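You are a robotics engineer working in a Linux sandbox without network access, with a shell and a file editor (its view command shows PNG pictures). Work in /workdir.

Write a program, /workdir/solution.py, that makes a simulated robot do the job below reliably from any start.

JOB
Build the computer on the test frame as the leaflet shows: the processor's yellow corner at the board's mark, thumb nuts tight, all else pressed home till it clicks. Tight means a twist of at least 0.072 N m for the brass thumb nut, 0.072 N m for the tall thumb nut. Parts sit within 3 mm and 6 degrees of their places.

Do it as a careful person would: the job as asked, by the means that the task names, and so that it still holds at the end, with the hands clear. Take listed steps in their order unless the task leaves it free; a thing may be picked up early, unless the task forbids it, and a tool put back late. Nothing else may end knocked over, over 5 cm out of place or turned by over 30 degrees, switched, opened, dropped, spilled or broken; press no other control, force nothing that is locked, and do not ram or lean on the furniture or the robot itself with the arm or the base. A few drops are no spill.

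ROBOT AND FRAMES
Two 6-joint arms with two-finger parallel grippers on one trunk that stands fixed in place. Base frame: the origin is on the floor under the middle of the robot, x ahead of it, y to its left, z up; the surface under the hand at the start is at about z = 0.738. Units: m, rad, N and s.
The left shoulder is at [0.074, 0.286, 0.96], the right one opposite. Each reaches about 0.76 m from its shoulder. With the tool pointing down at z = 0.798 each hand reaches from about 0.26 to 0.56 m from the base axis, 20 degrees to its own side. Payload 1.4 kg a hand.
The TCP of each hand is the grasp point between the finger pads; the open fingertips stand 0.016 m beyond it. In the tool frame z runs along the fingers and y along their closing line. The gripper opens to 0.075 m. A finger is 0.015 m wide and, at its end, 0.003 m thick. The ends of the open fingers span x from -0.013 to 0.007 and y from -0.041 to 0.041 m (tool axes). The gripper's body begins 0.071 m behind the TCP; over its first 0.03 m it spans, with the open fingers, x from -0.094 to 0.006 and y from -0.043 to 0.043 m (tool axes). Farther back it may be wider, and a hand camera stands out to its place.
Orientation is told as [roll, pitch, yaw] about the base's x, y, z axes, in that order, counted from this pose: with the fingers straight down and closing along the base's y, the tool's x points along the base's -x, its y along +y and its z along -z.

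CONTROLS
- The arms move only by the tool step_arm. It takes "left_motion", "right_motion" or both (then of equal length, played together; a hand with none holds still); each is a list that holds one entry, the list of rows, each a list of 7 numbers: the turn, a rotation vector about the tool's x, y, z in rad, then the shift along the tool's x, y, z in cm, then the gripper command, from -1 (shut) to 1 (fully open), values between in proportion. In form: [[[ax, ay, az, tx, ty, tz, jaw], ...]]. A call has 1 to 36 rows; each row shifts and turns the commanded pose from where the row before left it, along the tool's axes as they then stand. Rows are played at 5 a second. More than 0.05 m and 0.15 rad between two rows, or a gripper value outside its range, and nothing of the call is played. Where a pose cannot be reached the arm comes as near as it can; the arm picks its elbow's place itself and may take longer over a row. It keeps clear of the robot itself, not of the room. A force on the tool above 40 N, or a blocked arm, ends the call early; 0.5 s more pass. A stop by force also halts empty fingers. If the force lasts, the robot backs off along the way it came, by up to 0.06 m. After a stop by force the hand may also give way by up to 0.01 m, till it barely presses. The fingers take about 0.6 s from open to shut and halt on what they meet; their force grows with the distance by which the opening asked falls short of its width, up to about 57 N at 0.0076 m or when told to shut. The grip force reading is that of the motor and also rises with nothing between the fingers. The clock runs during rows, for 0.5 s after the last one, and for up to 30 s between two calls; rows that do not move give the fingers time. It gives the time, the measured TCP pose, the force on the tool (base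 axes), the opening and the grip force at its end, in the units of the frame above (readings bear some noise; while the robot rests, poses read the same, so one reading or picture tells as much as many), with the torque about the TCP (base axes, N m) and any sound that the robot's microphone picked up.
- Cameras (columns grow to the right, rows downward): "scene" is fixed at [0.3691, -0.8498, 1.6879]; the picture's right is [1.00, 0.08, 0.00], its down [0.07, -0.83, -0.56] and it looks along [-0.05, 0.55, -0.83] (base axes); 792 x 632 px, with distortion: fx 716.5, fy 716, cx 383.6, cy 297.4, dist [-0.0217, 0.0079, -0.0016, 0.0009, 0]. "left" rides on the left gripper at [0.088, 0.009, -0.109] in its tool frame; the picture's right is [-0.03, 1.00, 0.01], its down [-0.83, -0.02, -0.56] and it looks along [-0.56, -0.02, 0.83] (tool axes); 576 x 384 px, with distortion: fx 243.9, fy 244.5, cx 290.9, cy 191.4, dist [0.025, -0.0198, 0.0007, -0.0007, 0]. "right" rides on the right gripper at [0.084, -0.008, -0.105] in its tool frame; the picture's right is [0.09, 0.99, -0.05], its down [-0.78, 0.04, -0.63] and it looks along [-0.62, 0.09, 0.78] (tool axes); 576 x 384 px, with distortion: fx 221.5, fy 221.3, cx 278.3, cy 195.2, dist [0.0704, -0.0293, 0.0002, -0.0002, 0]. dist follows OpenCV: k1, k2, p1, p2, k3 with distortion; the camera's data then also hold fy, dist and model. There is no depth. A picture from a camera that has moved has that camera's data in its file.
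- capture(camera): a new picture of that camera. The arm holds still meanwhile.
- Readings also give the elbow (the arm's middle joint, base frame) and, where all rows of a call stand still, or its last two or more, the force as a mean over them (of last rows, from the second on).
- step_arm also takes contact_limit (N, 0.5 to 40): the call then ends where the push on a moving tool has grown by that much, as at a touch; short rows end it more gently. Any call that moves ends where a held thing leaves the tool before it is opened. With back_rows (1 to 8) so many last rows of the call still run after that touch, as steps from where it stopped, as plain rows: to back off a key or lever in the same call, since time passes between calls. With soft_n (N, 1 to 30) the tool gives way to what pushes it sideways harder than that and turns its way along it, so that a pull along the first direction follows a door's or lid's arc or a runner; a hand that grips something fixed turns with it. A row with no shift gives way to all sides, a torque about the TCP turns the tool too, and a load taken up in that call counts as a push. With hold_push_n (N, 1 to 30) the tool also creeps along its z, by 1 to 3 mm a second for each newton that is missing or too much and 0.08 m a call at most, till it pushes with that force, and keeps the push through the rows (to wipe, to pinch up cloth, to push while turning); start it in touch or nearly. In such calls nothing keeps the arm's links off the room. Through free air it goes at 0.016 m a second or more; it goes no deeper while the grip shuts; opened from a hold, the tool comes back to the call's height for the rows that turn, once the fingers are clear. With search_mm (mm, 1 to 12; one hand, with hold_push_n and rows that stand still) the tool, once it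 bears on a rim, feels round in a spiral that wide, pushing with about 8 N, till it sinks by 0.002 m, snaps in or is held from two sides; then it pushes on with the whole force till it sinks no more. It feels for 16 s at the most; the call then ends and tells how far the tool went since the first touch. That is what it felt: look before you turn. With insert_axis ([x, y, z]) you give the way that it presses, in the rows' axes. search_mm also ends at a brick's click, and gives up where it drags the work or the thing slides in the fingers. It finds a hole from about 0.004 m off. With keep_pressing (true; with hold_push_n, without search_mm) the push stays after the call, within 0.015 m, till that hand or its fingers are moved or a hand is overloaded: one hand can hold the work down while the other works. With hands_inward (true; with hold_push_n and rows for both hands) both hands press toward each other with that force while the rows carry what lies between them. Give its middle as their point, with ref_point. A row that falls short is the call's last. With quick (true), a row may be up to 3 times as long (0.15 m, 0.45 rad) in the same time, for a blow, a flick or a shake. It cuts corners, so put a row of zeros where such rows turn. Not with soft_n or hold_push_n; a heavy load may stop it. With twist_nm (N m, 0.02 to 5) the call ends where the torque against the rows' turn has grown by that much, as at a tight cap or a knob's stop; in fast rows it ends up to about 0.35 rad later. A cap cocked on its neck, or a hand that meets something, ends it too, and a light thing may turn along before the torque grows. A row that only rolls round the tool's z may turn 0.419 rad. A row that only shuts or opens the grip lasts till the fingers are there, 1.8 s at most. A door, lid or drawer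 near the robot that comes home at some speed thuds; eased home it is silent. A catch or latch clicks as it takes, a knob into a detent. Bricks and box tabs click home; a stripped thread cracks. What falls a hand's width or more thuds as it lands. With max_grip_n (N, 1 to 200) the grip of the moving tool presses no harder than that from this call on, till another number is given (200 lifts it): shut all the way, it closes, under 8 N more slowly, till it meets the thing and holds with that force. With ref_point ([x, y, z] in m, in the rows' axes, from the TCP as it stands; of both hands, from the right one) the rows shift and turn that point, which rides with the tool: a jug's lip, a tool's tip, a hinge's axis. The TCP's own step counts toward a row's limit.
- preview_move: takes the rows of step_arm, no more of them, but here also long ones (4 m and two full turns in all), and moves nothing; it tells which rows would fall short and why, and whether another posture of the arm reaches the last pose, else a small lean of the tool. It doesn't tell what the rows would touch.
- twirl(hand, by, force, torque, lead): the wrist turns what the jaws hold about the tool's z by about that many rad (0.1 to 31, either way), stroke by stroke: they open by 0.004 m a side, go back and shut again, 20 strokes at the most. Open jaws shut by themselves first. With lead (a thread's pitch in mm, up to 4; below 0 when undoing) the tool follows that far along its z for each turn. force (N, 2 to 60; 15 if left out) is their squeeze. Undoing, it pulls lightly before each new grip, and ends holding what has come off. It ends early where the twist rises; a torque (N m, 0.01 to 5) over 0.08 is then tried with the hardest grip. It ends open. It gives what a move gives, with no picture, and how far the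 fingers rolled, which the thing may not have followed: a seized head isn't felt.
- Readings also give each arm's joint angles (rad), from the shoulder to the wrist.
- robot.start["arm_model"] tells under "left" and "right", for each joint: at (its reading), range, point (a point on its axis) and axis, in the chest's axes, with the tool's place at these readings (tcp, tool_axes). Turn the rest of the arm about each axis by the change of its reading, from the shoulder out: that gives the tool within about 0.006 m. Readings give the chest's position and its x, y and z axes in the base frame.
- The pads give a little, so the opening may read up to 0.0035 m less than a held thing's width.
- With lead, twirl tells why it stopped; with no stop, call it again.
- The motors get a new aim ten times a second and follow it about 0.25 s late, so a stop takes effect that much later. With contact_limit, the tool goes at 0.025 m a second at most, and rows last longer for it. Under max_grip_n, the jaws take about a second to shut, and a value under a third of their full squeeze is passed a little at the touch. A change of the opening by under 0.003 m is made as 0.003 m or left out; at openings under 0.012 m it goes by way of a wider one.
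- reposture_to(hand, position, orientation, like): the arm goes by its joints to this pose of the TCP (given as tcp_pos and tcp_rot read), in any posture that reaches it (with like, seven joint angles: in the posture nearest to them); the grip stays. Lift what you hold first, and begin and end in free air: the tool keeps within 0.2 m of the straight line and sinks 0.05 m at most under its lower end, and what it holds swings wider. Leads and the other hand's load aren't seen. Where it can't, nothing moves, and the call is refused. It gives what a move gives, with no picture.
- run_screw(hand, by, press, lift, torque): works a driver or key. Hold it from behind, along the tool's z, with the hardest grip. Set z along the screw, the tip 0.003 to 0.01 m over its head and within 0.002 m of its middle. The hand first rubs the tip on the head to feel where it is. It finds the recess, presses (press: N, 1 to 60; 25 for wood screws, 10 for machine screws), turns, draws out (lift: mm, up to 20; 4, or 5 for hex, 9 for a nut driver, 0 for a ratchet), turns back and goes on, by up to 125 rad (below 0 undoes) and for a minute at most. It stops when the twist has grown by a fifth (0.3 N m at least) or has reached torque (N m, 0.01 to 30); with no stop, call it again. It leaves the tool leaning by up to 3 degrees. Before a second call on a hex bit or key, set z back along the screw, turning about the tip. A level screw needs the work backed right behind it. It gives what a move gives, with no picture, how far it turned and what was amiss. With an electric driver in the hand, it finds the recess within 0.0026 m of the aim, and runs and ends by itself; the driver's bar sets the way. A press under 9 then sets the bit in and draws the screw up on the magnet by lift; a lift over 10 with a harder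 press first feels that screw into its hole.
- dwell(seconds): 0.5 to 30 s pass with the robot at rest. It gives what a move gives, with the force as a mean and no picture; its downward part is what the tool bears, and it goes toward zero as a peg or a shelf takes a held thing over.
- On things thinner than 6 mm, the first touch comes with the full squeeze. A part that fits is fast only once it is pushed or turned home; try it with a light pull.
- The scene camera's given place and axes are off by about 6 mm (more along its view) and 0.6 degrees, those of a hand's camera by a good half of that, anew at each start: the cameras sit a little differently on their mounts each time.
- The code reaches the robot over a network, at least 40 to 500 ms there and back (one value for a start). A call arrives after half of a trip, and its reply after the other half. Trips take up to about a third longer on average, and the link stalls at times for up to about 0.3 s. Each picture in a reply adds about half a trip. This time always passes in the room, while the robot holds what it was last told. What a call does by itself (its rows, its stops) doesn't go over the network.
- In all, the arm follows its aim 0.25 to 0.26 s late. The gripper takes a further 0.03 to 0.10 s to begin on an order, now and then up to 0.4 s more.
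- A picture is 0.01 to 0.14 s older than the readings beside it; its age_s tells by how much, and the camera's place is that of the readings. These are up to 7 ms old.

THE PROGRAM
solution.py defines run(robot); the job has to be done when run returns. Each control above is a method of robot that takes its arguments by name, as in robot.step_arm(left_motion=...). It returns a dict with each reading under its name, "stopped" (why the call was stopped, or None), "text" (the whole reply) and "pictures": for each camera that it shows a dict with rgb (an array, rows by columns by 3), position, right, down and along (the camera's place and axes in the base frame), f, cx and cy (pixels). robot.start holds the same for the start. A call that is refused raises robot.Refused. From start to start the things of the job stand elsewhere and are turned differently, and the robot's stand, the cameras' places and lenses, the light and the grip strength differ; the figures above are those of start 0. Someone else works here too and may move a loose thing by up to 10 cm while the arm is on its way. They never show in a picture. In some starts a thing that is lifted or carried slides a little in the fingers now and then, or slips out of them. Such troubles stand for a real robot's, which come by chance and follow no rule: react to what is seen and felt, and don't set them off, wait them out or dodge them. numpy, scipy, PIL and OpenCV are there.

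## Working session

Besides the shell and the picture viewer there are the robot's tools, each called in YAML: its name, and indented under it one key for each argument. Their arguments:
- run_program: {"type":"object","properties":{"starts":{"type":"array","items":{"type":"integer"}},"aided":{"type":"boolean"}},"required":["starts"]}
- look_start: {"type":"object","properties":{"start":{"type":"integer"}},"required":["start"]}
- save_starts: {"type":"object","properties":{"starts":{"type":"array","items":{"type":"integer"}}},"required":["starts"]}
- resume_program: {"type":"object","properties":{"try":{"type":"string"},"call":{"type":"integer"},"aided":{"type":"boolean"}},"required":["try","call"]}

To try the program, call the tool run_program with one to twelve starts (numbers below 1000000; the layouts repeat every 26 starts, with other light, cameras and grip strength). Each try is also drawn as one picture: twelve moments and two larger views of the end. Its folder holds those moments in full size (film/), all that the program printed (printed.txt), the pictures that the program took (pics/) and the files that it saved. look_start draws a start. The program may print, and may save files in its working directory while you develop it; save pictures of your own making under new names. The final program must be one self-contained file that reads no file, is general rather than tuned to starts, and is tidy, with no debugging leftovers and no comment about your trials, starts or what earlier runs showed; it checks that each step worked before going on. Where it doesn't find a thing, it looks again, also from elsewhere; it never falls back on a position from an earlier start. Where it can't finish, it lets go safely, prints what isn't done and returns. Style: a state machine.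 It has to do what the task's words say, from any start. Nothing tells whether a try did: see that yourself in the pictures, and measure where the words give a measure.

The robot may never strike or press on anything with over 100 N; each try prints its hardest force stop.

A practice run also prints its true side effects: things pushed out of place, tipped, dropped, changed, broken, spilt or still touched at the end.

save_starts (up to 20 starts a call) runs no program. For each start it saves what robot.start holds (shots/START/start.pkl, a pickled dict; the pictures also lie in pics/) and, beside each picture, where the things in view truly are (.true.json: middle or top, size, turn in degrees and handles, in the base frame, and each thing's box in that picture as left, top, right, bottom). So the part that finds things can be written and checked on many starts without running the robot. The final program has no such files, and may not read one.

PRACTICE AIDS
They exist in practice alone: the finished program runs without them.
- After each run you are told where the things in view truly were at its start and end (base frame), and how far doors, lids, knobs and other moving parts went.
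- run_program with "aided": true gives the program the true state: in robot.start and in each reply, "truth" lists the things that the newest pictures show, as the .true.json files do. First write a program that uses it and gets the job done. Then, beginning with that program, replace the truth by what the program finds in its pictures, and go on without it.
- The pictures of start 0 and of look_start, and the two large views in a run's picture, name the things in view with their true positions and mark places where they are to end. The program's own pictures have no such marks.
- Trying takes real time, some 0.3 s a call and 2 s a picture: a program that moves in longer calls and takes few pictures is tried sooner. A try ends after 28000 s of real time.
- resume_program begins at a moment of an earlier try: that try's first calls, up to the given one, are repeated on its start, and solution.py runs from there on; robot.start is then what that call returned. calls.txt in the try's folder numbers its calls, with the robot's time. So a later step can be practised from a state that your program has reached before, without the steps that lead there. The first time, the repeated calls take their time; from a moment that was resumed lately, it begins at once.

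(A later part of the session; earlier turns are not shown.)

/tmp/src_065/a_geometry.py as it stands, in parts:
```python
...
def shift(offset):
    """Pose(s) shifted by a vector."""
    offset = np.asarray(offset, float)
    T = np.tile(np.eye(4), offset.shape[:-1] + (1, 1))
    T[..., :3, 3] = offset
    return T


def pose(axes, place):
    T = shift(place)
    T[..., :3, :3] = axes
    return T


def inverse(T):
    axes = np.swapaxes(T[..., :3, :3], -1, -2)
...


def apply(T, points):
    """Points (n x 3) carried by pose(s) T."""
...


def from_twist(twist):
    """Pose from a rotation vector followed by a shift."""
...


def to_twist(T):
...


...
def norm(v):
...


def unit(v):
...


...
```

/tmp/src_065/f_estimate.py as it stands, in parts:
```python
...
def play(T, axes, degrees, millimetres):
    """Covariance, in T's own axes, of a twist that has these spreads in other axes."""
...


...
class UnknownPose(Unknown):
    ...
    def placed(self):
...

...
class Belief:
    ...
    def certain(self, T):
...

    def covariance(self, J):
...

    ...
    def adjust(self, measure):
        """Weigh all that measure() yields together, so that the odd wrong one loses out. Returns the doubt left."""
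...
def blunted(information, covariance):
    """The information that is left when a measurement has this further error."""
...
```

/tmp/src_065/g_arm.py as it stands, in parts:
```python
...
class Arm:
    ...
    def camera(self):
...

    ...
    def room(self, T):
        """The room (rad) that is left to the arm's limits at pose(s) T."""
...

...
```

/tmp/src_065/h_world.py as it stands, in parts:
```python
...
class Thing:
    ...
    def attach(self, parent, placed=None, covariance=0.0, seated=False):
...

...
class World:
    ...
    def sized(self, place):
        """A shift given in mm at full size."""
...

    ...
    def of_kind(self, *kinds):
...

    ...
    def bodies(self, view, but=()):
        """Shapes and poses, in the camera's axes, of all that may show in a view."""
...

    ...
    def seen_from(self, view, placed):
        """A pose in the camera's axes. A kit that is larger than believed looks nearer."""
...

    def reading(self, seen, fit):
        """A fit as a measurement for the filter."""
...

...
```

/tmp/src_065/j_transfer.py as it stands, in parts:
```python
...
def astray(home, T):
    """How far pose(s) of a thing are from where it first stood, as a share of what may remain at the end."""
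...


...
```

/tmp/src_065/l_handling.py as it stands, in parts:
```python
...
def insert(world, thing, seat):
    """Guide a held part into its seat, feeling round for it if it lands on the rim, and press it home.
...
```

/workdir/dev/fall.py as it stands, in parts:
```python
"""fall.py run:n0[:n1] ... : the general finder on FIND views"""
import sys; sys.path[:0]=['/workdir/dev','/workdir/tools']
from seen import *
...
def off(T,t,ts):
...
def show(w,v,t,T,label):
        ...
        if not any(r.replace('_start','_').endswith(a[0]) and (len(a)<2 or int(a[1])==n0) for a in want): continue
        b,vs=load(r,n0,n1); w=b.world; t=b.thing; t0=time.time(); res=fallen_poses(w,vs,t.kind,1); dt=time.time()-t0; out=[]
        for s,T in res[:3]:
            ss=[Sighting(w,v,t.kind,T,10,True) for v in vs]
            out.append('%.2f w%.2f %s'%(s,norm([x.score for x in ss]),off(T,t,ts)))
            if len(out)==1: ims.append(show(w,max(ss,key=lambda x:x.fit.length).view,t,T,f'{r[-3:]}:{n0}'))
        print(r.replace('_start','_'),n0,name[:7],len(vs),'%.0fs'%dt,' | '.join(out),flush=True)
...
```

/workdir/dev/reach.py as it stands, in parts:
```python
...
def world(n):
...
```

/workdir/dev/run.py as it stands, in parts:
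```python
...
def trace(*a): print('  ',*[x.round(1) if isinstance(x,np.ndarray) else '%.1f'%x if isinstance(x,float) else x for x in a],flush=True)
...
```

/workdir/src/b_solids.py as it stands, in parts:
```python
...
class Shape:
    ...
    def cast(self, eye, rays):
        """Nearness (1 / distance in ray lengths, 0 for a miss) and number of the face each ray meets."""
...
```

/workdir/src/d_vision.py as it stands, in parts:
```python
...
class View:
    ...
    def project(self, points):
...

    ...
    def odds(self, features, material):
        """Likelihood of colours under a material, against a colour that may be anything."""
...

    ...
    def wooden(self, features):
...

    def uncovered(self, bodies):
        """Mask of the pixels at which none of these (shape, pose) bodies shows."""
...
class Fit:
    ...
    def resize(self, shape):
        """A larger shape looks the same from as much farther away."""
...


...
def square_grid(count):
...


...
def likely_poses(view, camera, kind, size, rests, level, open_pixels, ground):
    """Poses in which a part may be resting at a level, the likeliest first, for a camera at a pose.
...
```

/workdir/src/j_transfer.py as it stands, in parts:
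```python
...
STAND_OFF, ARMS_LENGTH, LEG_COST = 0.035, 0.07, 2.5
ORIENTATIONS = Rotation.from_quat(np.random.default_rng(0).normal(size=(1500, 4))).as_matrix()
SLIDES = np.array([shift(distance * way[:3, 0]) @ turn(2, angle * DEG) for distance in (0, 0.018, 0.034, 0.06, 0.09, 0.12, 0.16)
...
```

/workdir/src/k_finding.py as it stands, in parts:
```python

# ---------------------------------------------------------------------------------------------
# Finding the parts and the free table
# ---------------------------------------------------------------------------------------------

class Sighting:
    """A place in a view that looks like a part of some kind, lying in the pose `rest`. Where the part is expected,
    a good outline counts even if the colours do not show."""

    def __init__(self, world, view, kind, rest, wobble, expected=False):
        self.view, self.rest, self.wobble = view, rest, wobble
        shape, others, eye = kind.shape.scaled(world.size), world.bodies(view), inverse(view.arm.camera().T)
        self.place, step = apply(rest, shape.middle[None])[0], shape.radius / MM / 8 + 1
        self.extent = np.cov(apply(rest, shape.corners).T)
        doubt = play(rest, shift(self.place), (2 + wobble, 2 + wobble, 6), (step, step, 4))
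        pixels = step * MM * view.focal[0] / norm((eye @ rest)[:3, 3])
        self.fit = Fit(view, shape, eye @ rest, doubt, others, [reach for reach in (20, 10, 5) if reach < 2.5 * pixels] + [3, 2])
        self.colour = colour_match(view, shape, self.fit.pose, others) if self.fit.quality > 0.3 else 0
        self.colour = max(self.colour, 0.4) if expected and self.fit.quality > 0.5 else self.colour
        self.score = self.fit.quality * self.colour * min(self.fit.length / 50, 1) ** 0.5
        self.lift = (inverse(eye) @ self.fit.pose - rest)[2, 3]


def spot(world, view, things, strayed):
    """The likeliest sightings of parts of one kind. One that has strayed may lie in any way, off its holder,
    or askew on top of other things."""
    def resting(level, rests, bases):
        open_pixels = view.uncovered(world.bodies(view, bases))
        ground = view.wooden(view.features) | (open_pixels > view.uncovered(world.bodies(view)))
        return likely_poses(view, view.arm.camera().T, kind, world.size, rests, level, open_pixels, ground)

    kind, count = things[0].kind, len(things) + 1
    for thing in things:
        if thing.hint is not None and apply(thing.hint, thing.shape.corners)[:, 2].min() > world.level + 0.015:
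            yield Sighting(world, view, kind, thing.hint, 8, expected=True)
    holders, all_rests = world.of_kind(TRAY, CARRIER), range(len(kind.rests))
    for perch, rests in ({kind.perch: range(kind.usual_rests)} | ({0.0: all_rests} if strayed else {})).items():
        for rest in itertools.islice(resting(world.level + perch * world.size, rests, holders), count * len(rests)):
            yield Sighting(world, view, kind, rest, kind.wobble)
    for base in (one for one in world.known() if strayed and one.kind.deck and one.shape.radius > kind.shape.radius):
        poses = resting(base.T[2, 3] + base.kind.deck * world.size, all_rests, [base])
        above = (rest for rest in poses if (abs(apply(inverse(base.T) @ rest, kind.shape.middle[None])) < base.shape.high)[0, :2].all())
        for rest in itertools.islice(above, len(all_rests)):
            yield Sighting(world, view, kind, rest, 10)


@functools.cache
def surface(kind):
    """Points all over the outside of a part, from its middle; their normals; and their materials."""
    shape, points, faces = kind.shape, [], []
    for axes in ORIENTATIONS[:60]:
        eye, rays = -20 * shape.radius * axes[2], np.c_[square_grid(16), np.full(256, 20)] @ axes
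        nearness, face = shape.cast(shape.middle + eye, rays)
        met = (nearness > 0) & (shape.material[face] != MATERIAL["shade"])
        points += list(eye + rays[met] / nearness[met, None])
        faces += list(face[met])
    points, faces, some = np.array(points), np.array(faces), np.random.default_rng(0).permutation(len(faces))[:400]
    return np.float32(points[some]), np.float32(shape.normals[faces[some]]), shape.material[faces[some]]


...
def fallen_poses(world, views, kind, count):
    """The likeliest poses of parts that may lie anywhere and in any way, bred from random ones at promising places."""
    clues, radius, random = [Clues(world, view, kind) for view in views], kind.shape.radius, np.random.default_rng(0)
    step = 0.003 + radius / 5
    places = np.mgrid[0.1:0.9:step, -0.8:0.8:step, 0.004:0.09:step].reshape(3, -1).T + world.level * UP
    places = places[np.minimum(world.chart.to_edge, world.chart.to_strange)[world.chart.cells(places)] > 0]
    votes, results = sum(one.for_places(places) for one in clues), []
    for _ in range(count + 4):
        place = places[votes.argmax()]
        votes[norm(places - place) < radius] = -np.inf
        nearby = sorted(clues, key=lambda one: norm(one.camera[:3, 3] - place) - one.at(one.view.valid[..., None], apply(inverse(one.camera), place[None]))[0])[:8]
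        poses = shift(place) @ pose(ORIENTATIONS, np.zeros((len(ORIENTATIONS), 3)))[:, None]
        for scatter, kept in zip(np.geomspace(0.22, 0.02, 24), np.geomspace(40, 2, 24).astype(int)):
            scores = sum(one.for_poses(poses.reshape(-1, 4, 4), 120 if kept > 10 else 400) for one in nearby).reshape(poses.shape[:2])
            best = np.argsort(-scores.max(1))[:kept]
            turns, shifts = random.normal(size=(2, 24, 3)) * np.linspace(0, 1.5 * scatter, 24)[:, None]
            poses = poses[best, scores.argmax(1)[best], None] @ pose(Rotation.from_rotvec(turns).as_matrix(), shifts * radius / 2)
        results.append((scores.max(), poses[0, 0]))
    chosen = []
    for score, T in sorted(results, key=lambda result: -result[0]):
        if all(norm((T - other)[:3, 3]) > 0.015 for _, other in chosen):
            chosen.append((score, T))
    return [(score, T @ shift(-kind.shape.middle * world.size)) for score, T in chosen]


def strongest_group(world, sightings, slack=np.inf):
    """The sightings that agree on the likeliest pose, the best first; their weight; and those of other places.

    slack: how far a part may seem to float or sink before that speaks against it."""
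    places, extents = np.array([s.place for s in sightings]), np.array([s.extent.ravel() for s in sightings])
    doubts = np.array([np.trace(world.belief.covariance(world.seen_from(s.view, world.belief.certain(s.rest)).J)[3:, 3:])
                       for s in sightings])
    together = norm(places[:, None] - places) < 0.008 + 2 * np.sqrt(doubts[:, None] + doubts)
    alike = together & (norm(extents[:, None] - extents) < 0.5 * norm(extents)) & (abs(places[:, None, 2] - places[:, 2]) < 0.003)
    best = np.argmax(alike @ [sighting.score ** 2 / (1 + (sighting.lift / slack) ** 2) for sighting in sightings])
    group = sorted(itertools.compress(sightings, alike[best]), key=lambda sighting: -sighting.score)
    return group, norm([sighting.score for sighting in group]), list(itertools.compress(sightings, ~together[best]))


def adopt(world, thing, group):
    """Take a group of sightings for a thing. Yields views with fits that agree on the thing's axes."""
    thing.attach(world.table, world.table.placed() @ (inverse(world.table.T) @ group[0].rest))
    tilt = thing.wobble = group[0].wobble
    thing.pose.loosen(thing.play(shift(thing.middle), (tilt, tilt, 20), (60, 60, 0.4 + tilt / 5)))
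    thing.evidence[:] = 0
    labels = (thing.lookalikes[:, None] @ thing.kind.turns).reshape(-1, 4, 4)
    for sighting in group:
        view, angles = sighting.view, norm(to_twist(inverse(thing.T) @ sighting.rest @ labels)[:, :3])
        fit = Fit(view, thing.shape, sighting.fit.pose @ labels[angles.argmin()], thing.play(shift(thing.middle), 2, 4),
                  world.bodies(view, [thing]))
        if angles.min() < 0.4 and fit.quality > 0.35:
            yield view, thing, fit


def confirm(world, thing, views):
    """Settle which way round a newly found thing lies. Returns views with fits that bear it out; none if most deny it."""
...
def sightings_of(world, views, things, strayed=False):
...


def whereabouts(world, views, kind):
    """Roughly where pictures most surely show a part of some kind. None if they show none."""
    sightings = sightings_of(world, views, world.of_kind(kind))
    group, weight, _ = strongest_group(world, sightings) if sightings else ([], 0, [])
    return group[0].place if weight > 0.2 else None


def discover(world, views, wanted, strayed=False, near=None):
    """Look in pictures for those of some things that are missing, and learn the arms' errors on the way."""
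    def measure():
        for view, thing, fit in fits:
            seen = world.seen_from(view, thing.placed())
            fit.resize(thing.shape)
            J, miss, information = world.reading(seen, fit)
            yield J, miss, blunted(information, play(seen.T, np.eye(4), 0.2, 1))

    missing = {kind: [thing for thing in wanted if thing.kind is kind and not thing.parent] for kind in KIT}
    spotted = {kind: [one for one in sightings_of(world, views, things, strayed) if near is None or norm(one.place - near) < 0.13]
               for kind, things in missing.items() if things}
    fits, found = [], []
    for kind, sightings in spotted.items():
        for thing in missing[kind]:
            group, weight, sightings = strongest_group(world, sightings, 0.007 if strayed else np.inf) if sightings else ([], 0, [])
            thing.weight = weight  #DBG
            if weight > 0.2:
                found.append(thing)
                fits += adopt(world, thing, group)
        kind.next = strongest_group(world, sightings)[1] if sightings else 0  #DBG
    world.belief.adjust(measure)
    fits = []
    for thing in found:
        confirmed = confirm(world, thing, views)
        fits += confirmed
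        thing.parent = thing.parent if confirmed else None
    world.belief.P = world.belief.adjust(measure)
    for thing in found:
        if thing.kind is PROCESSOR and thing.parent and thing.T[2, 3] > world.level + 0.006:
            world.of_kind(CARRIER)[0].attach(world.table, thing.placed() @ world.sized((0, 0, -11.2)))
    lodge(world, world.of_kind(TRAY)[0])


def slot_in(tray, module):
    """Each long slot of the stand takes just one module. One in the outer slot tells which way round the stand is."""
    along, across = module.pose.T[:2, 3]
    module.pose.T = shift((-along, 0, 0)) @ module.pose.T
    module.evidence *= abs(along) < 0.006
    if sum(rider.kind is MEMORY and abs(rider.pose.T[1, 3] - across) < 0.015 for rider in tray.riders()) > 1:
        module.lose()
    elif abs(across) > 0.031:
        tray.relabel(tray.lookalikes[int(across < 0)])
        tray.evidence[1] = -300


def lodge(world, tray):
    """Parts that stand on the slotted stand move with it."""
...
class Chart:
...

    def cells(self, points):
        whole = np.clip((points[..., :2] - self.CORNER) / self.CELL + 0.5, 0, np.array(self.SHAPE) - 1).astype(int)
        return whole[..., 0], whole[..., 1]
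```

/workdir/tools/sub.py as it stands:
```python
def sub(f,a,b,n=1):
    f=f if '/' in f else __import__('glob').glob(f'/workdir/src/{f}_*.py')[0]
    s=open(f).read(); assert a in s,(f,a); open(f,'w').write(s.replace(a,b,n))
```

View /workdir/v/a.png

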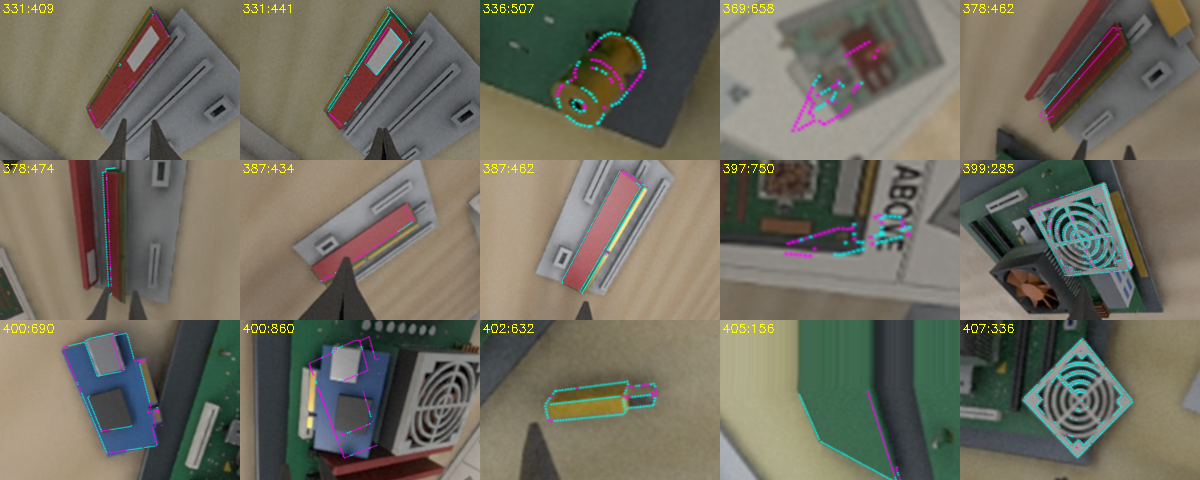

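```bash
cd /workdir && cat > /tmp/p.py <<'E'
import sys; sys.path.insert(0,'/workdir/tools')
from sub import sub
f='/workdir/src/k_finding.py'; s=open(f).read()
a=s.index('@functools.cache\ndef surface'); b=s.index('def strongest_group(')
s=s[:a]+s[b:]
a=s.index('def spot('); b=s.index('def adopt(')
s=s[:a]+'''def spot(world, view, things, strayed):
    """The likeliest sightings of parts of one kind. One that has strayed may lie on another face, or off its holder."""
    kind, open_pixels = things[0].kind, view.uncovered(world.bodies(view, world.of_kind(TRAY, CARRIER)))
    ground = view.wooden(view.features) | (open_pixels > view.uncovered(world.bodies(view)))
    for perch, count in ({kind.perch: kind.usual_rests} | ({0.0: len(kind.rests)} if strayed else {})).items():
        level = world.level + perch * world.size
        poses = likely_poses(view, view.arm.camera().T, kind, world.size, range(count), level, open_pixels, ground)
        for rest in itertools.islice(poses, (len(things) + 1) * count):
            yield Sighting(world, view, kind, rest, kind.wobble)


def strongest_groups(world, sightings):
    """Yields the sightings that agree on a pose, the best first, and their weight: the likeliest pose of each place."""
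    places, extents = np.array([s.place for s in sightings]), np.array([s.extent.ravel() for s in sightings])
    doubts = np.array([np.trace(world.belief.covariance(world.seen_from(s.view, world.belief.certain(s.rest)).J)[3:, 3:])
                       for s in sightings])
    votes = np.array([sighting.score ** 2 for sighting in sightings])
    while votes.any():
        together = norm(places[:, None] - places) < 0.008 + 2 * np.sqrt(doubts[:, None] + doubts)
        alike = together & (norm(extents[:, None] - extents) < 0.5 * norm(extents)) & (abs(places[:, None, 2] - places[:, 2]) < 0.003)
        weights = np.sqrt(alike @ votes) * (votes > 0)
        yield sorted(itertools.compress(sightings, alike[weights.argmax()] * votes), key=lambda one: -one.score), weights.max()
        votes[together[weights.argmax()]] = 0


'''+s[b:]
a=s.index('def whereabouts('); b=s.index('def slot_in(')
s=s[:a]+'''def whereabouts(world, views, kind):
    """Roughly where pictures most surely show a part of some kind. None if they show none."""
    group, weight = next(strongest_groups(world, sightings_of(world, views, world.of_kind(kind))), ([], 0))
    return group[0].place if weight > 0.2 else None


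def discover(world, views, wanted, strayed=False, near=None):
    """Look in pictures for those of some things that are missing."""
    claims = {}
    for kind in dict.fromkeys(thing.kind for thing in wanted if not thing.parent):
        missing = [thing for thing in wanted if thing.kind is kind and not thing.parent]
        sightings = [one for one in sightings_of(world, views, missing, strayed) if near is None or norm(one.place - near) < 0.13]
        claims |= {thing: group for thing, (group, weight) in zip(missing, strongest_groups(world, sightings)) if weight > 0.2}
    establish(world, views, claims)


def establish(world, views, claims):
    """Give things the poses of their groups of sightings, where the views bear that out. Learn the arms' errors on the way."""
    def measure():
        for view, thing, fit in fits:
            seen = world.seen_from(view, thing.placed())
            fit.resize(thing.shape)
            J, miss, information = world.reading(seen, fit)
            yield J, miss, blunted(information, play(seen.T, np.eye(4), 0.2, 1))

    fits = [fit for thing, group in claims.items() for fit in adopt(world, thing, group)]
    world.belief.adjust(measure)
    fits = []
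    for thing in claims:
        thing.weight = norm([one.score for one in claims[thing]])  #DBG
        confirmed = confirm(world, thing, views)
        fits += confirmed
        thing.parent = thing.parent if confirmed else None
    world.belief.P = world.belief.adjust(measure)
    for thing in claims:
        if thing.kind is PROCESSOR and thing.parent and thing.T[2, 3] > world.level + 0.006 and thing.wobble < 1:
            world.of_kind(CARRIER)[0].attach(world.table, thing.placed() @ world.sized((0, 0, -11.2)))
    lodge(world, world.of_kind(TRAY)[0])


'''+s[b:]
s+='''

# ---------------------------------------------------------------------------------------------
# Finding a part that has fallen, and may lie on anything and in any way
# ---------------------------------------------------------------------------------------------

@functools.cache
def surface(kind):
    """Points all over the outside of a part, from its middle; their normals; and their materials."""
    shape, points, faces = kind.shape, [], []
    for axes in ORIENTATIONS[:60, :3, :3]:
        eye, rays = -20 * shape.radius * axes[2], np.c_[square_grid(16), np.full(256, 20)] @ axes
        nearness, face = shape.cast(shape.middle + eye, rays)
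        met = (nearness > 0) & (shape.material[face] != MATERIAL["shade"])
        points += list(eye + rays[met] / nearness[met, None])
        faces += list(face[met])
    points, faces, some = np.array(points), np.array(faces), np.random.default_rng(0).permutation(len(faces))[:400]
    return np.float32(points[some]), np.float32(shape.normals[faces[some]]), shape.material[faces[some]]


class Clues:
    """How much better each material of a part explains each pixel of a view than what is known to be there does."""

    def __init__(self, world, view, kind):
        def enlarged(image):
            return cv2.resize(np.float32(image), tuple(map(int, view.size)), interpolation=cv2.INTER_NEAREST)

        def around(mask):
            return enlarged(cv2.dilate(np.uint8(mask), None))

        self.view, self.camera = view, view.arm.camera().T
        points, self.normals, materials = surface(kind)
        self.points, (materials, self.layers) = points * np.float32(world.size), np.unique(materials, return_inverse=True)
        pixels = np.stack(np.meshgrid(*(np.arange(1, size, 3) for size in view.size)), -1)
        body, _, shown, nearness = view.cast(world.bodies(view), pixels)
        rays = view.rays(pixels) @ self.camera[:3, :3].T
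        table = np.maximum(rays[..., 2] / (world.level - self.camera[2, 3]), 0.1)
        familiar = enlarged((body >= 0) | (world.chart.room(self.camera[:3, 3] + rays / table[..., None]) > 0.006))
        familiar *= 1 - around(np.isin(body, range(len(view.hands) + 1)))
        known = np.max([around(shown == one) * view.odds(view.features, one) for one in np.unique(shown)], 0)
        gains = [np.log((view.odds(view.features, one) + 1) / (known + 1.5)) for one in materials]
        self.gains = np.stack([np.clip(gain, -2, 2 * familiar) for gain in gains], -1)
        self.depth = (enlarged(1 / np.maximum(nearness, table)) + 0.005) * view.valid
        self.width = kind.shape.radius * view.focal[0] / (self.camera[2, 3] - world.level + 0.04)

    def at(self, image, points, layers):
        """The values of an image at points in the camera's axes; zero where they do not show."""
        rows, columns = self.view.cells(self.view.project(points))
        return image[rows, columns, layers] * (abs(points[..., 2]) < self.depth[rows, columns])

    def for_places(self, places):
        blobs = cv2.GaussianBlur((self.gains * np.bincount(self.layers)).max(-1, initial=0), (0, 0), 0.25 * self.width)
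        return self.at(np.sqrt(blobs)[..., None] - 2, apply(inverse(self.camera), places), 0)

    def for_poses(self, poses, count):
        """How well poses of the part's middle suit the view, judged at some of its points."""
        seen = np.float32(inverse(self.camera) @ poses)
        facing = np.float32(unit(inverse(seen)[..., :3, 3])) @ self.normals[:count].T
        return (self.at(self.gains, apply(seen, self.points[:count]), self.layers[:count]) * np.maximum(facing, 0)).mean(-1)


def nearest_to(clues, place):
    """Those of some clues that show a place best."""
    return sorted((one for one in clues if one.for_places(place[None])[0]), key=lambda one: norm(one.camera[:3, 3] - place))[:7]


def bred_poses(clues, kind, place):
    """A few different poses of a part's middle about a place, bred from random ones to suit the clues; with their scores."""
    poses, random = shift(place) @ ORIENTATIONS.reshape(-1, 10, 4, 4), np.random.default_rng(0)
    for scatter, kept in zip(np.geomspace(0.4, 0.03, 24), np.geomspace(50, 4, 24).astype(int)):
        scores = sum(one.for_poses(poses, 120 if kept > 12 else 400) for one in clues)
        order = np.argsort(-scores.max(1))
        best, scores = poses[order, scores.argmax(1)[order]], scores.max(1)[order]
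        alike = np.einsum("aij,btij->abt", best[:, :3, :3], (best[:, None] @ kind.turns)[..., :3, :3]).max(-1) > 2.85
        keep = np.flatnonzero(~np.tril(alike, -1).any(1))[:kept]
        turns, shifts = random.normal(size=(2, 24, 3)) * np.linspace(0, scatter, 24)[:, None]
        poses = best[keep, None] @ pose(Rotation.from_rotvec(turns).as_matrix(), shifts * kind.shape.radius / 2)
    return zip(scores[keep], best[keep])


def fallen_poses(world, clues, kind):
    """The poses of a part that the clues speak for most."""
    step, found = 0.003 + kind.shape.radius / 5, []
    places = np.mgrid[0.1:0.9:step, -0.8:0.8:step, 0.004:0.09:step].reshape(3, -1).T + world.level * UP
    places = places[world.chart.room(places) > 0]
    votes = sum(one.for_places(places) for one in clues)
    while len(found) < 24 and votes.max() > 0:
        place = places[votes.argmax()]
        votes[norm(places - place) < kind.shape.radius] = 0
        found += bred_poses(nearest_to(clues, place), kind, place)
    found.sort(key=lambda entry: -entry[0])
    return [T @ shift(-kind.shape.middle * world.size) for score, T in found[:10] if score > 0.3 * found[0][0]]


def consensus(world, clues, thing, T, tilt):
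    """Sightings of a part in the one pose near T that suits all views best, and their weight. It may tilt by so many degrees."""
    middle = shift(apply(T, thing.shape.middle[None])[0])
    views = [one.view for one in nearest_to(clues, middle[:3, 3])]
    for wobble in (tilt, tilt / 3):
        H, g = np.linalg.inv(play(T, middle, (wobble + 0.01, wobble + 0.01, 10), (10, 10, wobble / 2 + 0.01))), np.zeros(6)
        for one in (Sighting(world, view, thing.kind, T, wobble) for view in views):
            information = blunted(one.fit.information, play(T, middle, 1.5, 2.5)) * one.score
            H, g = H + information, g + information @ to_twist(inverse(T) @ one.view.arm.camera().T @ one.fit.pose)
        T = T @ from_twist(np.linalg.solve(H, g))
    group = sorted((Sighting(world, view, thing.kind, T, 0, expected=True) for view in views), key=lambda one: -one.score)
    for one in group:
        one.wobble = min(tilt, 6)
    return sum(one.score * one.fit.quality - 0.04 * min(one.fit.length / 50, 1) for one in group), group


def best_guess(world, views, thing):
    """The likeliest group of sightings of a part that has strayed, and its weight. Lying flat on the table counts for more."""
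    clues, kind = [Clues(world, view, thing.kind) for view in views], thing.kind
    resting = sorted(sightings_of(world, views, [thing], True), key=lambda one: -one.score)[:6]
    guesses = [(1.2, one.rest, kind.wobble) for one in resting]
    guesses += [(1, T, 10) for T in [*fallen_poses(world, clues, kind), thing.hint] if T is not None]
    results = [(favour, *consensus(world, clues, thing, T, tilt)) for favour, T, tilt in guesses]
    thing.guesses = results  #DBG
    return max(((favour * weight, group) for favour, weight, group in results), key=lambda result: result[0], default=(0, []))
'''
open(f,'w').write(s)
sub('k','''        self.lift = (inverse(eye) @ self.fit.pose - rest)[2, 3]
''','')
sub('k','''    def cells(self, points):
''','''    def room(self, points):
        """How far points lie within the part of the top that is known to be bare."""
        return np.minimum(self.to_edge, self.to_strange)[self.cells(points)]

    def cells(self, points):
''')
sub('j','ORIENTATIONS = Rotation.from_quat(np.random.default_rng(0).normal(size=(1500, 4))).as_matrix()','ORIENTATIONS = pose(Rotation.from_quat(np.random.default_rng(0).normal(size=(1500, 4))).as_matrix(), np.zeros((1500, 3)))')
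sub('j','pose(ORIENTATIONS, np.zeros((len(ORIENTATIONS), 3)))','ORIENTATIONS')
sub('/workdir/dev/fall.py','''res=fallen_poses(w,vs,t.kind,1); dt=time.time()-t0; out=[]
        for s,T in res[:3]:
            ss=[Sighting(w,v,t.kind,T,10,True) for v in vs]
            out.append('%.2f w%.2f %s'%(s,norm([x.score for x in ss]),off(T,t,ts)))
''','''best_guess(w,vs,t); dt=time.time()-t0; out=[]; seen_=[]
        for fv,s,ss in sorted(t.guesses,key=lambda g:-g[0]*g[1]):
            if not ss or len(out)>2 or any(astray(ss[0].rest,U@t.kind.turns).min()<.3 for U in seen_): continue
            T=ss[0].rest; seen_.append(T)
            out.append('%.2f%s %s'%(s*fv,'r'*(fv>1),off(T,t,ts)))
''')
E
python /tmp/p.py; grep -n "strongest_group\b\|\.next\b" dev/*.py tools/*.py | head -5; python dev/fall.py 065_405:156 065_399:285 065_402:632 065_407:336 061_378:462 061_378:474 061_369:658 065_400:690 065_400:860 061_387:434 061_387:462 059_331:409 059_331:441 065_397:750 060_336:507 2>&1 | tail -20
```

```text
dev/t2.py:17:        c=[x for x in TT if t.kind.name in x['name']]; s=f'{t.kind.name[:4]} {t.weight*100:.0f}/{t.kind.next*100:.0f} +{H[t].count(True)}-{H[t].count(False)}'
059_331 409 memory  2 5s 0.33 d24 t71/63 | 0.23r d25 t89/63 | 0.12 d25 t120/63
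059_331 441 memory  2 5s 0.56r d24 t90/80 | 0.30 d25 t88/80 | 0.08r d51 t90/80
060_336 507 brass t 2 3s 0.33 d3 t17/17 | 0.31 d3 t20/17 | 0.21 d5 t164/17
061_369 658 network 4 6s 0.32 d11 t6/6 | -0.07 d354 t112/6 | -0.07 d308 t175/6
061_378 462 memory  2 5s 0.35 d19 t122/121 | 0.34 d24 t123/121 | 0.29r d9 t0/121
061_378 474 memory  2 6s 0.46r d9 t0/121 | 0.30 d8 t122/121 | 0.29 d10 t19/121
061_387 434 memory  4 12s 0.99 d21 t108/110 | 0.63 d17 t50/110 | 0.62r d13 t90/110
061_387 462 memory  4 13s 0.94 d12 t109/110 | 0.86 d4 t114/110 | 0.64 d30 t114/110
065_397 750 network 2 3s 0.11 d10 t10/9 | 0.00 d280 t95/9 | 0.00 d355 t90/9
065_399 285 fan gua 4 7s 0.74 d16 t4/4 | 0.73 d18 t176/4 | -0.06 d306 t96/4
065_400 690 network 2 7s 0.68r d8 t108/108 | 0.07 d8 t106/108 | 0.03r d3 t96/108
065_400 860 network 2 6s 0.39 d8 t45/47 | 0.01 d10 t143/47 | 0.00 d5 t53/47
065_402 632 boot st 4 8s 0.94 d6 t85/90 | 0.47 d8 t94/90 | 0.35 d5 t52/90
065_405 156 process 4 8s 0.96 d13 t153/153 | 0.96 d13 t153/153 | 0.93 d13 t152/153
065_407 336 fan gua 4 13s 0.72 d10 t39/39 | 0.69 d8 t140/39 | 0.16 d12 t128/39
```

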